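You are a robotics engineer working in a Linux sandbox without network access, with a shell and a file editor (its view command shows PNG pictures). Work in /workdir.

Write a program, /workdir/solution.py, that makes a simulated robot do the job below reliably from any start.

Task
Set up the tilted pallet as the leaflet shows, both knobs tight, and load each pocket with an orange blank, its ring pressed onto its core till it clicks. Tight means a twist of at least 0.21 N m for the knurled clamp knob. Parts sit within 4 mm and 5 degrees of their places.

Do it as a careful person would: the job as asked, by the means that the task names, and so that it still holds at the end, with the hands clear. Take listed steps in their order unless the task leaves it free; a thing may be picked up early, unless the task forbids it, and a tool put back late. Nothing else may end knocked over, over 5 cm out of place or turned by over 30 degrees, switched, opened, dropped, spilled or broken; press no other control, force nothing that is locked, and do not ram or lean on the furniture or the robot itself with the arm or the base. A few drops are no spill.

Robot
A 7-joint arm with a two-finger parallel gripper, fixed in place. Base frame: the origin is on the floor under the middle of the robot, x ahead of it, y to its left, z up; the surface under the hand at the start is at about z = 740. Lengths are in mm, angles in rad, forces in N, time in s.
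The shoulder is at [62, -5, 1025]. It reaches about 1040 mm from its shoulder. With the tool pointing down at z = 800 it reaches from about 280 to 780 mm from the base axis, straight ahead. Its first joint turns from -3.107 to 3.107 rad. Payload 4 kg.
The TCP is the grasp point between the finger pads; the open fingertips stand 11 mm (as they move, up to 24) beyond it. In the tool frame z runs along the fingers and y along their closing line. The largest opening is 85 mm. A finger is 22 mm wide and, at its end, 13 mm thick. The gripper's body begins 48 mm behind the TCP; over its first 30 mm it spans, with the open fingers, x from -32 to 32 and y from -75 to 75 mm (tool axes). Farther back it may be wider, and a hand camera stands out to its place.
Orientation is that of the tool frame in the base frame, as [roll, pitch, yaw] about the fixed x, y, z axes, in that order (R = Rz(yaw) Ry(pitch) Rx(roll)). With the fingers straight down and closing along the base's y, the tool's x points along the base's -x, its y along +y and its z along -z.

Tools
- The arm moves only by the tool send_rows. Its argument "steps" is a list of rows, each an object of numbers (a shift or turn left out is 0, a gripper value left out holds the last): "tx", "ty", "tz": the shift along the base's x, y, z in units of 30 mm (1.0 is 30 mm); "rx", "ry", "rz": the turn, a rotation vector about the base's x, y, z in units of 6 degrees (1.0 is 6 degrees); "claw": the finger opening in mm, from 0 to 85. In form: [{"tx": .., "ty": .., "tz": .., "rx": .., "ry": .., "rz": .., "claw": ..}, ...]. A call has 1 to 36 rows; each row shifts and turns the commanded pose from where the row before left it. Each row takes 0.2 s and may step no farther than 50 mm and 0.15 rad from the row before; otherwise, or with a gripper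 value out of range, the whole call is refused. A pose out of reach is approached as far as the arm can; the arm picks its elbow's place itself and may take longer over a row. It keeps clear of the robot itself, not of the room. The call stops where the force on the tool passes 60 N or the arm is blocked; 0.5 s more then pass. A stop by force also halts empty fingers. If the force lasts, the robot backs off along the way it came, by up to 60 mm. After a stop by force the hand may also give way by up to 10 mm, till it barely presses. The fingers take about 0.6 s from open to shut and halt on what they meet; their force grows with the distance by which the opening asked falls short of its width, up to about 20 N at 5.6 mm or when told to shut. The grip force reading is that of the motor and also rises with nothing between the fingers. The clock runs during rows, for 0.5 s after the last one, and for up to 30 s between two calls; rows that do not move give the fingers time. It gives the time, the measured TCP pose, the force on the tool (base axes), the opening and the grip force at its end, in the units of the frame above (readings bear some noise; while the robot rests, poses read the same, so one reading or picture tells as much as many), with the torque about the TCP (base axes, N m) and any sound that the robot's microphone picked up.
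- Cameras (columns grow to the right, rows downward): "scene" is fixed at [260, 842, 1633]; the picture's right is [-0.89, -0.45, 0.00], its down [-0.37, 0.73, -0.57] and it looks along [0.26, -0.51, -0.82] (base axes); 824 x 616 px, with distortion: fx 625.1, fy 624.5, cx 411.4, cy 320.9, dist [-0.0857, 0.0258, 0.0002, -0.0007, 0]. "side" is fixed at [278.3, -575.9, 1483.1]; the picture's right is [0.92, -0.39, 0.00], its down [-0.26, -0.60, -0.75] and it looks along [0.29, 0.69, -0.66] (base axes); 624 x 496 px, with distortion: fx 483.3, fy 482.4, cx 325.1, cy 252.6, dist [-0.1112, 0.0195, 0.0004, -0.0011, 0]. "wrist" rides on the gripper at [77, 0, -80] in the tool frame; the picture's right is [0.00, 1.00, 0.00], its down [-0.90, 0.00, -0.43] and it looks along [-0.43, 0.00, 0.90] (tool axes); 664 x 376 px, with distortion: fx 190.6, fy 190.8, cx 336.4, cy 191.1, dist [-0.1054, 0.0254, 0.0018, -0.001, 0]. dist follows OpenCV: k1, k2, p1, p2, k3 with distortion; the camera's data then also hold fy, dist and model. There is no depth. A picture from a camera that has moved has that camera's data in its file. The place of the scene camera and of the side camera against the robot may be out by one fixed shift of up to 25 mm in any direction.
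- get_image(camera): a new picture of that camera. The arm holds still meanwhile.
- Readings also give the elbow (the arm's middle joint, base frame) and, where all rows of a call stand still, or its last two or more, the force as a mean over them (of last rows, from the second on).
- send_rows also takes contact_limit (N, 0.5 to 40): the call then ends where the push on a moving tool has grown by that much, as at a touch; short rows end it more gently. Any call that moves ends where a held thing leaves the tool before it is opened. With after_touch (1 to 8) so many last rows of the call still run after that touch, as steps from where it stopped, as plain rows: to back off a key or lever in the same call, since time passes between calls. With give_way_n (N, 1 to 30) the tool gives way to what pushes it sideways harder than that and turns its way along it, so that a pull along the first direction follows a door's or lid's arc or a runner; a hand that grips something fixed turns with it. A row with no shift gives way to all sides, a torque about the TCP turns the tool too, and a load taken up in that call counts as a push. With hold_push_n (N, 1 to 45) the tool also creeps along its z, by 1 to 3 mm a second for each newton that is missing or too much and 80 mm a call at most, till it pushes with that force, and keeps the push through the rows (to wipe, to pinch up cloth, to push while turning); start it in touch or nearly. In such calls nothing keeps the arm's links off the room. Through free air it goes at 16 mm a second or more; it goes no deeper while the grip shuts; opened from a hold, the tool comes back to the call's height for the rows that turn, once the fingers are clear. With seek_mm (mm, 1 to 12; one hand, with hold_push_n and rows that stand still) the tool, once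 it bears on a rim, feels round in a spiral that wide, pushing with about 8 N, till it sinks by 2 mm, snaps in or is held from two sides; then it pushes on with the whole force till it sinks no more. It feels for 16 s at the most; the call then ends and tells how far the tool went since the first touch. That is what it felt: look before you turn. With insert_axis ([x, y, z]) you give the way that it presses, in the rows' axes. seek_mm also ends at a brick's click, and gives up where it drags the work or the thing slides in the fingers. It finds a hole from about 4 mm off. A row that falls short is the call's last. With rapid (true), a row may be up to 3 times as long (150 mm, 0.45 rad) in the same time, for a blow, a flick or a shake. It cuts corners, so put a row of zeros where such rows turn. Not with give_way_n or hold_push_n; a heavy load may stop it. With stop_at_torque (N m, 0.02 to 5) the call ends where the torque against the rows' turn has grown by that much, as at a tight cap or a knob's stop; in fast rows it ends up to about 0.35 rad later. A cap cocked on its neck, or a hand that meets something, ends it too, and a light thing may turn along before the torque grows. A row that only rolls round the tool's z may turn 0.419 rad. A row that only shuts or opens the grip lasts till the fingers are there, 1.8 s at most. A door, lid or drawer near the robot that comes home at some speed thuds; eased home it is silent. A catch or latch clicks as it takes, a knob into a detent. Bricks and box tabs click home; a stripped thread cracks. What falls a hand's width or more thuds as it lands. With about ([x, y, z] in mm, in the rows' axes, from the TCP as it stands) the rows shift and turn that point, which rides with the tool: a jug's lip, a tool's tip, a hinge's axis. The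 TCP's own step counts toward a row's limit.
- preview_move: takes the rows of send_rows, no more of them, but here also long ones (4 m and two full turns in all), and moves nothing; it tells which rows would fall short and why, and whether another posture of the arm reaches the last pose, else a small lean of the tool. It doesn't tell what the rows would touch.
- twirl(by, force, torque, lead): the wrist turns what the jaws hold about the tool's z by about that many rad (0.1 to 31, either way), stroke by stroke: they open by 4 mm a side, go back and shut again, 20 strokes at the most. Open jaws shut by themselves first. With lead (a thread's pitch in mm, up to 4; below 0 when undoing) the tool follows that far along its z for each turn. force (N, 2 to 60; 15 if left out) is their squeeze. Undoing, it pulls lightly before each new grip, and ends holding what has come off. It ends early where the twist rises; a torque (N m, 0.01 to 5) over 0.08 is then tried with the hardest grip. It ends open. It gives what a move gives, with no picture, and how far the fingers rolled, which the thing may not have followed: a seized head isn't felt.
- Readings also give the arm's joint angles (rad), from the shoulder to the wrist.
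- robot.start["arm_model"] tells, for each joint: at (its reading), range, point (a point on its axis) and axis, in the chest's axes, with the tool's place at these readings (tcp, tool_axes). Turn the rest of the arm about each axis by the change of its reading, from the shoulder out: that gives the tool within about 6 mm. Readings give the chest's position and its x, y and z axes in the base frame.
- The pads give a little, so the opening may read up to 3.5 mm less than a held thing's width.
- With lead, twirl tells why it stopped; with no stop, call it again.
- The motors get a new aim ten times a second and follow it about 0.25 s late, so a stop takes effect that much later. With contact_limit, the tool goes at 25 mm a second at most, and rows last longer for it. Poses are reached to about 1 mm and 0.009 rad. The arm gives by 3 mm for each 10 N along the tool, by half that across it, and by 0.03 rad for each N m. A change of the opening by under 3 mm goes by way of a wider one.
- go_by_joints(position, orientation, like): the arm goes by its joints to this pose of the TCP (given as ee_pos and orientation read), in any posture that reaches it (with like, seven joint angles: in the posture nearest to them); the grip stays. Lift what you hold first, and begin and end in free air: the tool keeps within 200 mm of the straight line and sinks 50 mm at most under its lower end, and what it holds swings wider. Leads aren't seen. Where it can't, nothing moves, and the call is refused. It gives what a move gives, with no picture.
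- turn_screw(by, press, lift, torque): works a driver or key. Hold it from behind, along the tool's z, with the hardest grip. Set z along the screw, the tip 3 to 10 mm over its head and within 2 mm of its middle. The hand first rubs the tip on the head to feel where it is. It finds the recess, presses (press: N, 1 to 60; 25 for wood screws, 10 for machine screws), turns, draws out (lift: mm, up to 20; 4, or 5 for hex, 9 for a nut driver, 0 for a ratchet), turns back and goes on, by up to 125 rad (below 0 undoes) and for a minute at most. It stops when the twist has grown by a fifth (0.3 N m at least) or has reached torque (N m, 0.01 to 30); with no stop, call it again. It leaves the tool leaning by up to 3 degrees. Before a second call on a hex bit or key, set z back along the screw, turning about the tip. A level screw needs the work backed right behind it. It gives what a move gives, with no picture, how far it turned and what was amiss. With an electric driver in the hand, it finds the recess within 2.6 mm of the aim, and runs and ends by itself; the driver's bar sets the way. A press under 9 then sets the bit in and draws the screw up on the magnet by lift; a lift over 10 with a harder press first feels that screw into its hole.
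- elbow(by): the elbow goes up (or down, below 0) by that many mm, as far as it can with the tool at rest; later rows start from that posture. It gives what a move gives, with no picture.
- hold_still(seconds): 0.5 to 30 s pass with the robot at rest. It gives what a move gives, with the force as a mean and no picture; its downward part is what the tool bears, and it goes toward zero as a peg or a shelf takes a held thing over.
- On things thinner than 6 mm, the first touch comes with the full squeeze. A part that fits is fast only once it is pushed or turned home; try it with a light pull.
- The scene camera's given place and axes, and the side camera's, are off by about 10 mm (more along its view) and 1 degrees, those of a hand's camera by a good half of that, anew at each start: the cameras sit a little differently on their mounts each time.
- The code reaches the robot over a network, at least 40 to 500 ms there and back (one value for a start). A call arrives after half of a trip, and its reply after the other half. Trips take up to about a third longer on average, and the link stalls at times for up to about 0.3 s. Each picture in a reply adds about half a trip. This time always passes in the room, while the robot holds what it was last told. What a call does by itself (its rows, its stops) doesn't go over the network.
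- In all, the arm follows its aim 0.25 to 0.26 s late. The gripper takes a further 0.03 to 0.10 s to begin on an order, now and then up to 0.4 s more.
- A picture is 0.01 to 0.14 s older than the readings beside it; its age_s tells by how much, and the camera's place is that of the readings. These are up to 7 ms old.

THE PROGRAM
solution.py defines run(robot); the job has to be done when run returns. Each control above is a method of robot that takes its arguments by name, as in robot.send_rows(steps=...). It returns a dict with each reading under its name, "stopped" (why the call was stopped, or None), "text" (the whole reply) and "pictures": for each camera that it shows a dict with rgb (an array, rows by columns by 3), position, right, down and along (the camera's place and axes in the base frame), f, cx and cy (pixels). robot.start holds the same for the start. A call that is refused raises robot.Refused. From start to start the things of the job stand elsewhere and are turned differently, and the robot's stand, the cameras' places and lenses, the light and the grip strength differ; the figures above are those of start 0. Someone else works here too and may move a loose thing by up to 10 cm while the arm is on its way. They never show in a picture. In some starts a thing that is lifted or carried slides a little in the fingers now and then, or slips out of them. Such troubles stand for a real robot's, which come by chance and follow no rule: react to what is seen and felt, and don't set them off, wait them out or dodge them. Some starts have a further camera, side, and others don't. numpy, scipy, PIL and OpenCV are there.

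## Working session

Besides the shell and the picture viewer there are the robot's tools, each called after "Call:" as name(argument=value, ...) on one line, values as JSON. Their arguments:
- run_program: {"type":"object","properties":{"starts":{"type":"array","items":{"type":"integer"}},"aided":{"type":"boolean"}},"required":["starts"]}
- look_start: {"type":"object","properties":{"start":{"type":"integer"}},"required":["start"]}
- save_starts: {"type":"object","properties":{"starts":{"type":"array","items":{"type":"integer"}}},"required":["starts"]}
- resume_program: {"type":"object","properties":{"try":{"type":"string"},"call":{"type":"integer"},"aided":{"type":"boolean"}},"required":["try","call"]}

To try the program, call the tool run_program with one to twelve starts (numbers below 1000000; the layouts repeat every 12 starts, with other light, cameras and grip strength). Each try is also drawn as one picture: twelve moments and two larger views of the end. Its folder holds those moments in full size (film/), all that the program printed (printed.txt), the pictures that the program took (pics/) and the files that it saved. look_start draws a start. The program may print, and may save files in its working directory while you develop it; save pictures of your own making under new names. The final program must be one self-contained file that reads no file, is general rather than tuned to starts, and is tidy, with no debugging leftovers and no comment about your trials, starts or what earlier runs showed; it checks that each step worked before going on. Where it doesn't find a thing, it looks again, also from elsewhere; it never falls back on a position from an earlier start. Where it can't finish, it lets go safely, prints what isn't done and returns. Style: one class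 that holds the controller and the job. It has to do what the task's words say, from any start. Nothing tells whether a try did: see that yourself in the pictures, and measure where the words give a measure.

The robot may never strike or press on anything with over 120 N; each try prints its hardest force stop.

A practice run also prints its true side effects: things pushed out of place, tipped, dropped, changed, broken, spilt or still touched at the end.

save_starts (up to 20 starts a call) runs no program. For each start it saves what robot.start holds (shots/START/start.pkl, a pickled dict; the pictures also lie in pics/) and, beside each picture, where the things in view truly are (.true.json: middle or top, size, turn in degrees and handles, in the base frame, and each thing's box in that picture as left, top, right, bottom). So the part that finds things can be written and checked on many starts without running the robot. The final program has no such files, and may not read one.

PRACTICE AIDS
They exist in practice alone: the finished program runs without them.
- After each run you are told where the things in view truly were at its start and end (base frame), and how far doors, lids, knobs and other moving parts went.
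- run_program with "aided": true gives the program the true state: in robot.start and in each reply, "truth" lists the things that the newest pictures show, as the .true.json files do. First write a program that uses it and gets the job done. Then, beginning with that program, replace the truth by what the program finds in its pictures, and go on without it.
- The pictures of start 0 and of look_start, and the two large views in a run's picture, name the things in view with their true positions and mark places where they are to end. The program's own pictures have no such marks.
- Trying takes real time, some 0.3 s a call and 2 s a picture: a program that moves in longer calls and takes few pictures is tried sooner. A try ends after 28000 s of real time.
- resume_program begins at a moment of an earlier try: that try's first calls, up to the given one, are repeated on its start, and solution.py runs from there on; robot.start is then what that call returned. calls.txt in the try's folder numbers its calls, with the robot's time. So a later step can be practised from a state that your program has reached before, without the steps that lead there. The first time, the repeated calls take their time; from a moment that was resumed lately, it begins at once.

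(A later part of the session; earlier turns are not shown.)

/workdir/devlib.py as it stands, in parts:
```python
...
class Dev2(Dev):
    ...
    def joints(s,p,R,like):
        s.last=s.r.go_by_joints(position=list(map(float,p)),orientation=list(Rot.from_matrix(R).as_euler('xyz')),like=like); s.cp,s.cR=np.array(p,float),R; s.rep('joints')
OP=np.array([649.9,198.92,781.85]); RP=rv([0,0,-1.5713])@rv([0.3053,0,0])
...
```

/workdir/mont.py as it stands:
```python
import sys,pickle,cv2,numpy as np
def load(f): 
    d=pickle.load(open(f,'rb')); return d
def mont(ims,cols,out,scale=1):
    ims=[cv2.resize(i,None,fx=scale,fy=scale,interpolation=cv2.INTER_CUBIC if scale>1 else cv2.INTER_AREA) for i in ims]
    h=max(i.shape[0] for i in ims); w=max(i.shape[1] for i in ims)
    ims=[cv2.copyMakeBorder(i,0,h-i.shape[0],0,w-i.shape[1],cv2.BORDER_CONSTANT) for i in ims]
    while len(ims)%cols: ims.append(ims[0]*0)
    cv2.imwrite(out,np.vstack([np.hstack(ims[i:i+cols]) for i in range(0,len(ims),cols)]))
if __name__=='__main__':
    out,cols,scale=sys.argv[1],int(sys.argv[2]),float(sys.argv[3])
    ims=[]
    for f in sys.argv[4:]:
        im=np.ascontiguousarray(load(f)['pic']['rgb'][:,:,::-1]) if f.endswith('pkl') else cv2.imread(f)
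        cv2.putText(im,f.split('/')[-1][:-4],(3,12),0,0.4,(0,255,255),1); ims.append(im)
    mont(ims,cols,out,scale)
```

View /workdir/v/m.png

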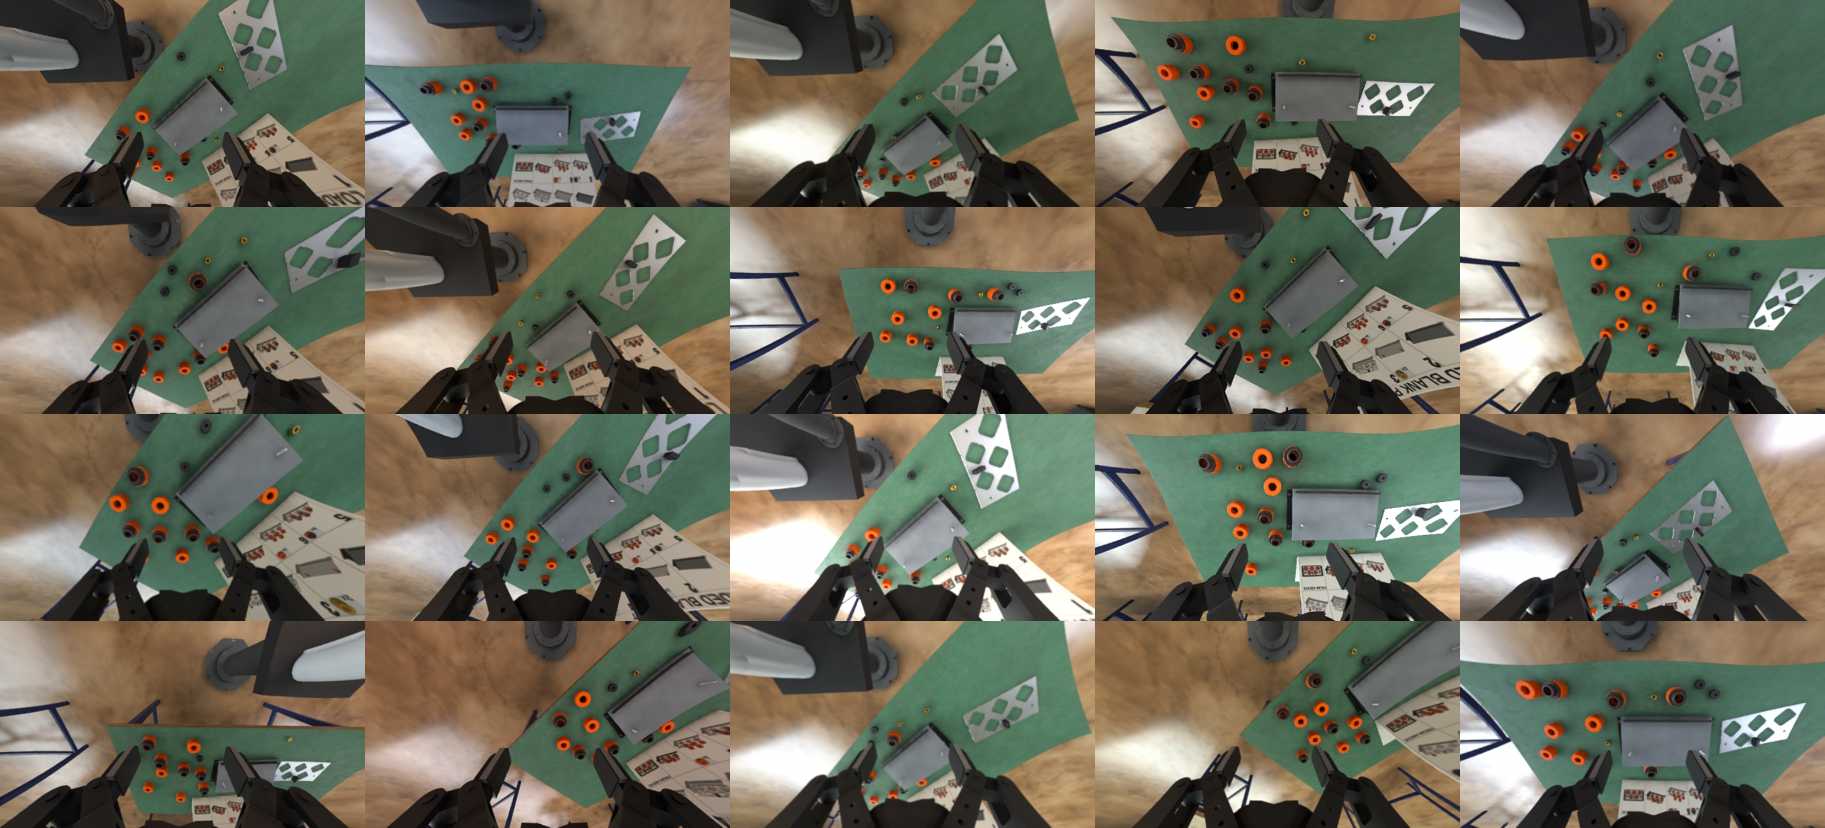

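```bash
mkdir -p /workdir/src; cd /workdir; cat > src/a_head.py <<'EOF'
"""Sets up the tilted pallet and loads its five pockets, in the leaflet's order.

Spacers, pocket plate, clamp knobs, cored blanks, rings. Lengths are in mm, angles in rad.
A pose is a pair (origin, axes). The pallet's frame lies in the middle of its top face,
x along the studs, y up the slope and z along the normal; the plate's frame is like it.
"""
from types import SimpleNamespace

import cv2
import numpy as np
from scipy.spatial.transform import Rotation

DEG = np.pi / 180
UP = np.array([0.0, 0.0, 1.0])
TOOL_DOWN = np.diag([1.0, -1.0, -1.0])
TABLE_COLOUR = np.array([70.0, 100.0, 78.0], np.float32)

# The arm: shoulder to wrist at most and at least, and wrist to TCP.
REACH, NEAREST, HAND_LENGTH = 722.0, 270.0, 309.5

# The pallet and what goes on it.
PALLET_HALF, PALLET_MIDDLE, PALLET_TILT = (155.0, 88.0), 42.0, 17.5 * DEG
FLANGE_HALF = (173.0, 78.0)
STUDS, STUD_TOP, THREAD_PITCH = ((-122.5, 33.0), (122.5, 33.0)), 28.8, 1.25
PLATE_HALF, PLATE_THICK, PLATE_SEAT = (145.0, 78.0), 3.0, 16.0
HANDLE_Y, HANDLE_HALF, HANDLE_TOP = 47.0, (7.0, 17.0), 28.0
POCKETS, POCKET_SIDE = ((-50.0, 33.0), (50.0, 33.0), (-100.0, -33.0), (0.0, -33.0), (100.0, -33.0)), 57.5
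LEAFLET_HALF, LEAFLET_TOP, LEAFLET_LEAN, LEAFLET_DEPTH = 210.0, 265.0, 27 * DEG, 193.0
SHOULDER_TOP = 37.0
KNOB_TWIST = 0.30

# Round parts: radius, height, width where gripped, lowest point of the fingertips, how many.
KINDS = {
    "spacer": SimpleNamespace(radius=9.0, height=16.0, width=18.0, tips=3.0, count=2),
    "knob": SimpleNamespace(radius=15.0, height=20.0, width=30.0, tips=4.5, count=2),
    "core": SimpleNamespace(radius=27.5, height=52.0, width=36.0, tips=39.0, count=5),
    "ring": SimpleNamespace(radius=27.5, height=32.0, width=55.0, tips=7.0, count=5),
}


# ---------------------------------------------------------------- geometry

def turn(x, y=None, z=None):
    """The rotation matrix of a rotation vector."""
    return cv2.Rodrigues(np.array(x if y is None else (x, y, z), float))[0]


def turn_between(first, second):
    """The rotation vector, in base axes, that takes the first axes to the second."""
    return Rotation.from_matrix(second @ first.T).as_rotvec()


def swing(first, second):
    """The shortest rotation vector that takes one unit vector to another."""
    axis = np.cross(first, second)
    size = np.linalg.norm(axis)
    return axis * np.arctan2(size, first @ second) / max(size, 1e-9)


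def wrap(angle):
    return (angle + np.pi) % (2 * np.pi) - np.pi


def compose(outer, inner):
    return outer[0] + outer[1] @ inner[0], outer[1] @ inner[1]


def invert(pose):
    return -pose[0] @ pose[1], pose[1].T


def place(pose, points):
    return pose[0] + np.asarray(points, float) @ pose[1].T


def local(pose, points):
    return (np.asarray(points, float) - pose[0]) @ pose[1]


def shifted(pose, step):
    return pose[0] + step, pose[1]


def tool_axes(yaw, lean=0.0):
    """Fingers down, the camera's side toward yaw, the tips leaning to that side."""
    return turn(0, 0, yaw) @ turn(0, -lean, 0) @ TOOL_DOWN


def lattice(xs, ys, zs):
    return np.stack(np.meshgrid(xs, ys, zs), -1).reshape(-1, 3).astype(float)


def fingertip(opening):
    """How far the fingertips stand beyond the TCP."""
    return np.sqrt(57.15 ** 2 - (opening / 2 - 5.3) ** 2) - 32.7


def hand_blocks(opening):
    """Point clouds of the hand's convex blocks, in the tool frame."""
    half, tip = opening / 2, fingertip(opening)
    blocks = []
    for side in (-1, 1):
        blocks.append(lattice((-11, -4, 4, 11), side * (half + np.array([0, 13])), tip - np.array([0, 9, 18, 28, 38])))
        blocks.append(np.vstack([lattice((-14, 0, 14), side * (half + np.array([0, 10, 20])), [tip - 36]),
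                                 lattice((-14, 0, 14), side * (half + np.array([0, 16, 33])), [tip - 48, tip - 57])]))
        blocks.append(np.vstack([lattice((-20, 0, 20), side * (half + np.array([1, 14])), [tip - 41]),
                                 lattice((-20, 0, 20), side * np.array([7, 22]), [-78])]))
        blocks.append(np.vstack([lattice((-14, 0, 14), side * (half + np.array([18, 33])), [tip - 52]),
                                 lattice((-14, 0, 14), side * np.array([45, 70]), [-57 - 0.3 * opening, -90])]))
    blocks.append(lattice((-30, -15, 0, 15, 30), (-38, -19, 0, 19, 38), (-64, -90)))
    return blocks


def hand_points(opening):
    """Points on the hand, its cameras and the wrist, in the tool frame."""
    around = np.arange(10) * np.pi / 5
    wrist = [np.c_[48 * np.cos(around), 48 * np.sin(around), np.full(10, z)] for z in (-140, -220, -310)]
    return np.vstack(hand_blocks(opening) + wrist + [
        lattice((-32, 32), np.linspace(-75, 75, 7), [-52]),
        lattice((55, 80, 108), (-26, 0, 26), (-62, -112)),
        lattice([-68], (-22, 22), (-95, -135)),
        lattice([85], (-48, 0, 48), (-155, -195))])


def box_distance(points, low, high):
    """Signed distance of points from an upright box."""
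    outside = np.maximum(np.asarray(low) - points, points - np.asarray(high))
    return np.linalg.norm(np.maximum(outside, 0), axis=-1) + np.minimum(outside.max(-1), 0)


def post_distance(points, radius, height):
    """Signed distance of points from a cylinder that stands on the origin."""
    across = np.hypot(points[..., 0], points[..., 1]) - radius
    above = points[..., 2] - height
    return np.where((across > 0) & (above > 0), np.hypot(across, above), np.maximum(across, above))


# ---------------------------------------------------------------- outlines

def circle(radius, count=40, middle=(0.0, 0.0), hole=False):
    angles = (np.arange(count) + 0.5) * 2 * np.pi / count
    normals = np.c_[np.cos(angles), np.sin(angles)]
    return middle + radius * normals, -normals if hole else normals


def rectangle(half, spacing=7.0, margin=5.0, middle=(0.0, 0.0), angle=0.0, hole=False):
    points, normals = [], []
    for k in range(4):
        normal = np.array([np.cos(angle + k * np.pi / 2), np.sin(angle + k * np.pi / 2)])
        length = half[1 - k % 2] - margin
        along = np.linspace(-length, length, int(2 * length / spacing) + 1)
        points.append(middle + normal * half[k % 2] + along[:, None] * [-normal[1], normal[0]])
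        normals.append(np.tile(-normal if hole else normal, (len(along), 1)))
    return np.vstack(points), np.vstack(normals)


def wall(outline, foot, top, test, faces="both"):
    """Edge samples of an upright wall. Where the wall faces the camera its foot is
    the edge, elsewhere its top; faces = "near" or "far" keeps only one of these."""
    return SimpleNamespace(points=outline[0], normals=outline[1], foot=foot, top=top, test=test, faces=faces)


def pallet_walls():
    return [wall(rectangle(PALLET_HALF), -6.5, -1.0, "slab")]


def plate_walls(test):
    outlines = [rectangle(PLATE_HALF)] + [
        rectangle((POCKET_SIDE / 2,) * 2, 5.0, 12.0, middle, np.pi / 4, hole=True) for middle in POCKETS]
    return [wall(outline, 0.5, PLATE_THICK - 0.7, test) for outline in outlines]


def part_walls(kind):
    """The outline of a round part that stands on the table."""
    if kind == "core":
        return [wall(circle(27.5), 1.0, 30.0, "table", "near"), wall(circle(18.0), 37.0, 51.0, "table", "far"),
                wall(circle(26.0), 31.0, 36.0, "table", "far")]
    size = KINDS[kind]
    return [wall(circle(size.radius), 0.7, size.height - 0.9, "table")]


# ---------------------------------------------------------------- pictures

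def project(view, points, camera=None):
    """Pixels of base-frame points."""
    seen = local(camera or view.camera, points)
    depth = np.maximum(seen[..., 2], 1.0)
    x, y = np.clip(seen[..., 0] / depth, -4, 4), np.clip(seen[..., 1] / depth, -4, 4)
    k1, k2, p1, p2, k3 = view.dist
    square = x * x + y * y
    gain = 1 + square * (k1 + square * (k2 + square * k3))
    column = x * gain + 2 * p1 * x * y + p2 * (square + 2 * x * x)
    row = y * gain + p1 * (square + 2 * y * y) + 2 * p2 * x * y
    pixels = np.stack([column, row], -1) * view.focal + view.centre
    return np.where((seen[..., 2] > 1.0)[..., None], pixels, -1e4)


def sample(image, pixels, border=0):
    pixels = pixels.astype(np.float32)
    return cv2.remap(image, pixels[..., 0], pixels[..., 1], cv2.INTER_LINEAR, borderValue=border)


def colour_classes(image):
    """Shares of table green, orange, brass and grey in each pixel of a balanced picture."""
    red, green, blue = image[..., 0], image[..., 1], image[..., 2]
    table = np.clip(((green - np.maximum(red, blue)) / (green + 12) - 0.04) / 0.08, 0, 1)
    orange = np.clip((red / (green + 6) - 1.45) / 0.3, 0, 1)
    brass = np.clip(((np.minimum(red, green) - blue) / (green + 12) - 0.18) / 0.14, 0, 1) * (1 - orange) * (1 - table)
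    return np.stack([table, orange, brass, np.clip(1 - table - orange - brass, 0, 1)], -1)


GREEN, ORANGE, BRASS, GREY = range(4)


def make_view(picture, tool, opening):
    """A picture with its camera, scaled so that the table always has the same colour."""
    image = picture["rgb"].astype(np.float32)
    some = image[::3, ::3].reshape(-1, 3)
    table = some[some[:, 1] - np.maximum(some[:, 0], some[:, 2]) > 0.08 * (some[:, 1] + 12)]
    if len(table) > 300:
        image *= TABLE_COLOUR / np.median(table, 0)
    left, _, right = np.linalg.svd(np.stack([picture["right"], picture["down"], picture["along"]], 1))
    given = (np.array(picture["position"], float), left @ right)
    return SimpleNamespace(
        image=image, classes=colour_classes(image), given=given, camera=given, tool=tool, opening=opening,
        focal=np.array([picture["f"], picture.get("fy", picture["f"])]),
        centre=np.array([picture["cx"], picture["cy"]]), dist=picture.get("dist", np.zeros(5)), hand=None)


def cover(view, clouds, margin):
    """The pixels that convex point clouds cover, widened by a margin."""
    mask = np.zeros(view.image.shape[:2], np.uint8)
    for cloud in clouds:
        pixels = project(view, cloud)
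        pixels = np.clip(pixels[pixels[:, 0] > -9e3], -3000, 3000)
        if len(pixels) > 2:
            cv2.fillConvexPoly(mask, cv2.convexHull(np.round(pixels).astype(np.int32)), 1)
    return cv2.dilate(mask, cv2.getStructuringElement(cv2.MORPH_ELLIPSE, (2 * margin + 1,) * 2)) > 0


def edge_passes(test, inner, outer):
    """Whether the colours on both sides of an edge are those that the test names."""
    first, second = colour_classes(inner), colour_classes(outer)
    darker = outer.mean(-1) / (inner.mean(-1) + 1)
    on_table = (second[..., GREEN] > 0.55) & (first[..., GREEN] < 0.35)
    if test == "table":
        return on_table
    if test == "slab":
        return (first[..., GREY] > 0.6) & (on_table | (darker < 0.5) & (second[..., GREY] > 0.5))
    if test == "metal":
        return (first[..., GREY] > 0.5) & (inner.mean(-1) > 60)
    if test == "orange":
        return (first[..., ORANGE] > 0.6) & (second[..., ORANGE] < 0.4)
    if test == "brass":
        return (first[..., BRASS] + first[..., ORANGE] > 0.55) & (second[..., BRASS] < 0.4)
    if test == "bore":
        return darker < 0.8
    return np.ones(darker.shape, bool)


def find_edges(view, pose, walls, reach, hidden):
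    """Looks across each edge sample for the edge, within reach pixels.

    Gives the samples (part frame), the pixels found, the normals there, and how many were in sight."""
    eye = local(pose, view.camera[0])[:2]
    found, in_sight = [], 0
    for w in walls:
        near = ((eye - w.points) * w.normals).sum(1) > 0
        keep = {"both": np.ones_like(near), "near": near, "far": ~near}[w.faces]
        points = np.c_[w.points, np.where(near, w.foot, w.top)][keep]
        normals = np.c_[w.normals, np.zeros(len(near))][keep]
        pixels = project(view, place(pose, points))
        along = project(view, place(pose, points + 0.3 * np.cross(UP, normals))) - pixels
        along /= np.linalg.norm(along, axis=1, keepdims=True) + 1e-9
        across = along[:, ::-1] * [1, -1]
        across *= np.sign(((project(view, place(pose, points + 0.3 * normals)) - pixels) * across).sum(1))[:, None]
        inside = ((pixels > 4) & (pixels < np.array(hidden.shape[::-1]) - 5)).all(1)
        inside[inside] = ~hidden[pixels[inside, 1].astype(int), pixels[inside, 0].astype(int)]
        if not inside.any():
            continue
        points, pixels, along, across = points[inside], pixels[inside], along[inside], across[inside]
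        in_sight += len(points)
        offsets = np.arange(-reach - 3, reach + 3.01, 0.5)
        line = pixels[:, None] + offsets[:, None] * across[:, None]
        colours = sum(sample(view.image, line + k * along[:, None]) for k in (-0.8, 0, 0.8)) / 3
        slope = colours[:, 6:-4] - colours[:, 4:-6]
        grey = slope.mean(-1)
        strength = np.sqrt(grey ** 2 + 6 * ((slope - grey[..., None]) ** 2).sum(-1))
        offsets = offsets[5:-5]
        peak = np.zeros(strength.shape, bool)
        peak[:, 1:-1] = (strength[:, 1:-1] >= strength[:, :-2]) & (strength[:, 1:-1] > strength[:, 2:])
        merit = np.sqrt(strength) * (peak & (strength > 4) & edge_passes(w.test, colours[:, :-10], colours[:, 10:]))
        merit = merit * np.exp(-0.5 * (offsets / (0.8 * reach)) ** 2)
        rows = np.flatnonzero(merit.max(1) > 0)
        best = merit[rows].argmax(1)
        before, at, after = (strength[rows, best + k] for k in (-1, 0, 1))
        offset = offsets[best] + 0.25 * (before - after) / np.minimum(before - 2 * at + after, -1e-3)
        found.append((points[rows], pixels[rows] + offset[:, None] * across[rows], across[rows]))
    if not found:
        return np.zeros((0, 3)), np.zeros((0, 2)), np.zeros((0, 2)), 0
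    return (*(np.vstack(column) for column in zip(*found)), in_sight)


def fit_edges(views, models, spread, reaches, hidden=None, mount=None):
    """Fits outlines to the edges in the views by robust least squares.

    models: pairs of a function (values -> pose) and walls. The values start at 0 and spread tells
    how far each may stray. mount (values -> pose) also fits where the camera sits on the hand."""
    spread = np.array(spread, float)
    values = np.zeros(len(spread))
    hidden = hidden or [view.hand for view in views]
    for reach in reaches:
        if mount:
            for view in views:
                view.camera = compose(view.given, mount(values))
        edges = [[find_edges(view, pose_of(values), walls, reach, mask) for pose_of, walls in models]
                 for view, mask in zip(views, hidden)]

        def misses(trial):
            poses = [pose_of(trial) for pose_of, _ in models]
            out = []
            for view, seen in zip(views, edges):
                camera = compose(view.given, mount(trial)) if mount else view.camera
                for pose, (points, pixels, normals, _) in zip(poses, seen):
                    out.append(((project(view, place(pose, points), camera) - pixels) * normals).sum(1))
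            return np.concatenate(out)

        miss = misses(values)
        slopes = np.stack([(misses(values + step) - miss) * 1e3 for step in np.diag(spread * 1e-3)], 1)
        step = np.zeros(len(spread))
        for scale in np.geomspace(reach / 2, max(reach / 7, 0.3), 6):
            weights = 1 / (1 + ((miss + slopes @ step) / scale) ** 2) / (3 * scale) ** 2
            normal = slopes.T @ (weights[:, None] * slopes) + np.eye(len(spread))
            step = -np.linalg.solve(normal, slopes.T @ (weights * miss) + values / spread)
        values = values + step * spread
    in_sight = sum(edge[3] for seen in edges for edge in seen)
    close = int((np.abs(misses(values)) < 0.9).sum())
    return SimpleNamespace(values=values, pose=models[0][0](values), count=close, share=close / max(in_sight, 1),
                           error=np.sqrt(np.diag(np.linalg.inv(normal))) * spread)


def top_view(views, masks, grid, height):
    """The colour classes on a level grid, summed over the views where they are not hidden."""
    points = np.concatenate([grid, np.full(grid.shape[:2] + (1,), height, np.float32)], -1)
    total = np.zeros(grid.shape[:2] + (4,), np.float32)
    for view, mask in zip(views, masks):
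        total += sample(view.classes * ~mask[..., None], project(view, points))
    return total / np.maximum(total.sum(-1, keepdims=True), 1)


def level_grid(middle, half, cell):
    ticks = np.arange(-half, half + cell / 2, cell, dtype=np.float32)
    return np.stack(np.meshgrid(middle[0] + ticks, middle[1] + ticks), -1).astype(np.float32)


def shares(classes, stencil):
    """Shares of the colour classes under a stencil at each cell, and the part of it that was seen."""
    sums = np.maximum(cv2.filter2D(classes, -1, (stencil / stencil.sum()).astype(np.float32),
                                   borderType=cv2.BORDER_CONSTANT), 0)
    seen = sums.sum(-1)
    return sums / np.maximum(seen, 0.05)[..., None], seen


def annulus(inner, outer, cell):
    radii = np.linalg.norm(level_grid((0, 0), cell * np.ceil(outer / cell), cell), axis=-1)
    return np.clip((outer - radii) / cell + 0.5, 0, 1) * np.clip((radii - inner) / cell + 0.5 + (inner == 0), 0, 1)


def match_shape(value, grid, shape, half, yaws):
    """Where, and at which yaw, a shape's weights agree best with a map of values."""
    cell = float(grid[0, 1, 0] - grid[0, 0, 0])
    cells = level_grid((0, 0), cell * np.ceil(half / cell), cell)
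    best = (-np.inf, None, None)
    for yaw in yaws:
        weights = shape(*np.moveaxis(cells @ turn(0, 0, yaw)[:2, :2], -1, 0)).astype(np.float32)
        weights = np.where(weights > 0, weights / weights[weights > 0].sum(), weights / -weights[weights < 0].sum())
        score = cv2.filter2D(value, -1, weights / 2, borderType=cv2.BORDER_CONSTANT)
        at = np.unravel_index(score.argmax(), score.shape)
        if score[at] > best[0]:
            best = (float(score[at]), grid[at].astype(float), yaw)
    return best


def pallet_shape(x, y):
    return np.where((abs(x) < 150) & (abs(y) < 78), 1.0, -1.0 * (((abs(x) > 178) | (abs(y) > 96)) & (abs(x) < 205) & (abs(y) < 125)))


def plate_shape(x, y):
    pocket = np.min([abs(x - px) + abs(y - py) for px, py in POCKETS], 0) < POCKET_SIDE * 0.7
    inside = (abs(x) < PLATE_HALF[0]) & (abs(y) < PLATE_HALF[1])
    return np.where(inside, np.where(pocket, -1.0, 1.0), -0.6 * ((abs(x) < 163) & (abs(y) < 96)))


def leaflet_shape(x, y):
    """The leaflet's foot line runs along x, with its face on the side of +y."""
    face = (abs(x) < LEAFLET_HALF - 15) & (y > 0) & (y < 40)
    return np.where(face, 1.0, -1.0 * ((abs(x) < LEAFLET_HALF + 30) & (y > -35) & ((y < 0) | (y < 12) & (abs(x) > LEAFLET_HALF))))
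EOF
cat > t4.py <<'EOF'
import sys,pickle,time
exec(open('src/a_head.py').read())
from mont import mont
def loadv(f,h=None):
    d=pickle.load(open(f,'rb')); l=d['last']
    v=make_view(d['pic'],(np.array(l['ee_pos']),Rotation.from_euler('xyz',l['orientation']).as_matrix()),l['grip_width'])
    if h is not None: v.camera=compose(v.given,(h[:3],turn(h[3:6])))
    v.hand=cover(v,[place(v.tool,b) for b in hand_blocks(v.opening)],3)
    v.truth=d['truth']
    return v
def show(v,mask=None,pts=None,s=1):
    im=np.clip(v.image[:,:,::-1],0,255).astype(np.uint8).copy()
    im=cv2.resize(im,None,fx=s,fy=s,interpolation=cv2.INTER_CUBIC)
    if mask is not None:
        cs,_=cv2.findContours(cv2.resize(mask.astype(np.uint8),None,fx=s,fy=s),cv2.RETR_LIST,cv2.CHAIN_APPROX_NONE); cv2.drawContours(im,cs,-1,(255,0,255),1)
    if pts is not None:
        for p in project(v,pts):
            if abs(p).max()<2000: cv2.circle(im,(int(((p[0]+.5)*s-.5)*16),int(((p[1]+.5)*s-.5)*16)),12,(0,255,255),-1,cv2.LINE_AA,4)
    return im
H0=np.array([-0.34,-7.46,9.38,0.0055,0.0036,0.0016])
if __name__=='__main__':
    ims=[]
    for f in ['003_start0/a1','007_start0/d0','007_start0/e3','007_start0/i2']:
        v=loadv(f'runs/{f}.pkl',H0); ims.append(show(v,v.hand))
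    for s in (12,13,14,15,16,17):
        t=time.time()
        V=[loadv(f'runs/008_start{s}/s{i}.pkl') for i in range(3)]
        for v in V: v.hand=cover(v,[place(v.tool,b+[dx,dy,dz]) for b in hand_blocks(85) for dx,dy,dz in ((10,0,8),(6,8,0),(6,-8,0),(-8,0,0))],6)
        grid=level_grid((350,150),800,6.0)
        for sub in ([0],[1],[2],[0,1,2]):
            W=[V[i] for i in sub]
            c=top_view(W,[v.hand for v in W],grid,782)
            hull=cv2.convexHull(cv2.findNonZero(cv2.erode((c[...,GREEN]>0.6).astype(np.uint8),np.ones((3,3)))))
            on=cv2.fillConvexPoly(np.zeros(c.shape[:2],np.uint8),hull,1)
            val=(2*c[...,GREY]-c.sum(-1))*on
            sc,xy,yaw=match_shape(val,grid,pallet_shape,240,np.arange(-180,0,6)*DEG)
            print(s,sub,round(sc,2),xy,round(yaw/DEG),end=' | ')
        print(round(time.time()-t,1))
    ims.append(show(V[0],V[0].hand)); ims.append((V[0].classes[...,[2,0,1]]*255).astype(np.uint8))
    mont(ims,3,'v/m.png')
EOF
python3 t4.py
```

```text
12 [0] 0.89 [660. 196.] -90 | 12 [1] 0.66 [948. 136.] -90 | 12 [2] 0.59 [672. 238.] -78 | 12 [0, 1, 2] 0.8 [660. 208.] -90 | 0.9
13 [0] 0.62 [606. 574.] -36 | 13 [1] 0.21 [558.  58.] -84 | 13 [2] 0.61 [378. 406.] -42 | 13 [0, 1, 2] 0.7 [390. 400.] -42 | 1.0
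14 [0] 0.78 [564. 214.] -90 | 14 [1] 0.75 [840. 226.] -96 | 14 [2] 0.64 [816. 382.] -96 | 14 [0, 1, 2] 0.79 [564. 220.] -90 | 0.9
15 [0] 0.57 [480. 388.] -48 | 15 [1] 0.33 [732. 436.] -60 | 15 [2] 0.64 [456. 412.] -42 | 15 [0, 1, 2] 0.73 [474. 394.] -48 | 0.9
16 [0] 0.69 [636. 646.] -48 | 16 [1] 0.19 [876. -80.] -138 | 16 [2] 0.74 [396. 472.] -48 | 16 [0, 1, 2] 0.72 [396. 472.] -48 | 0.9
17 [0] 0.61 [558. 646.] -42 | 17 [1] 0.19 [552.  70.] -90 | 17 [2] 0.71 [324. 472.] -48 | 17 [0, 1, 2] 0.71 [324. 472.] -48 | 0.9
```

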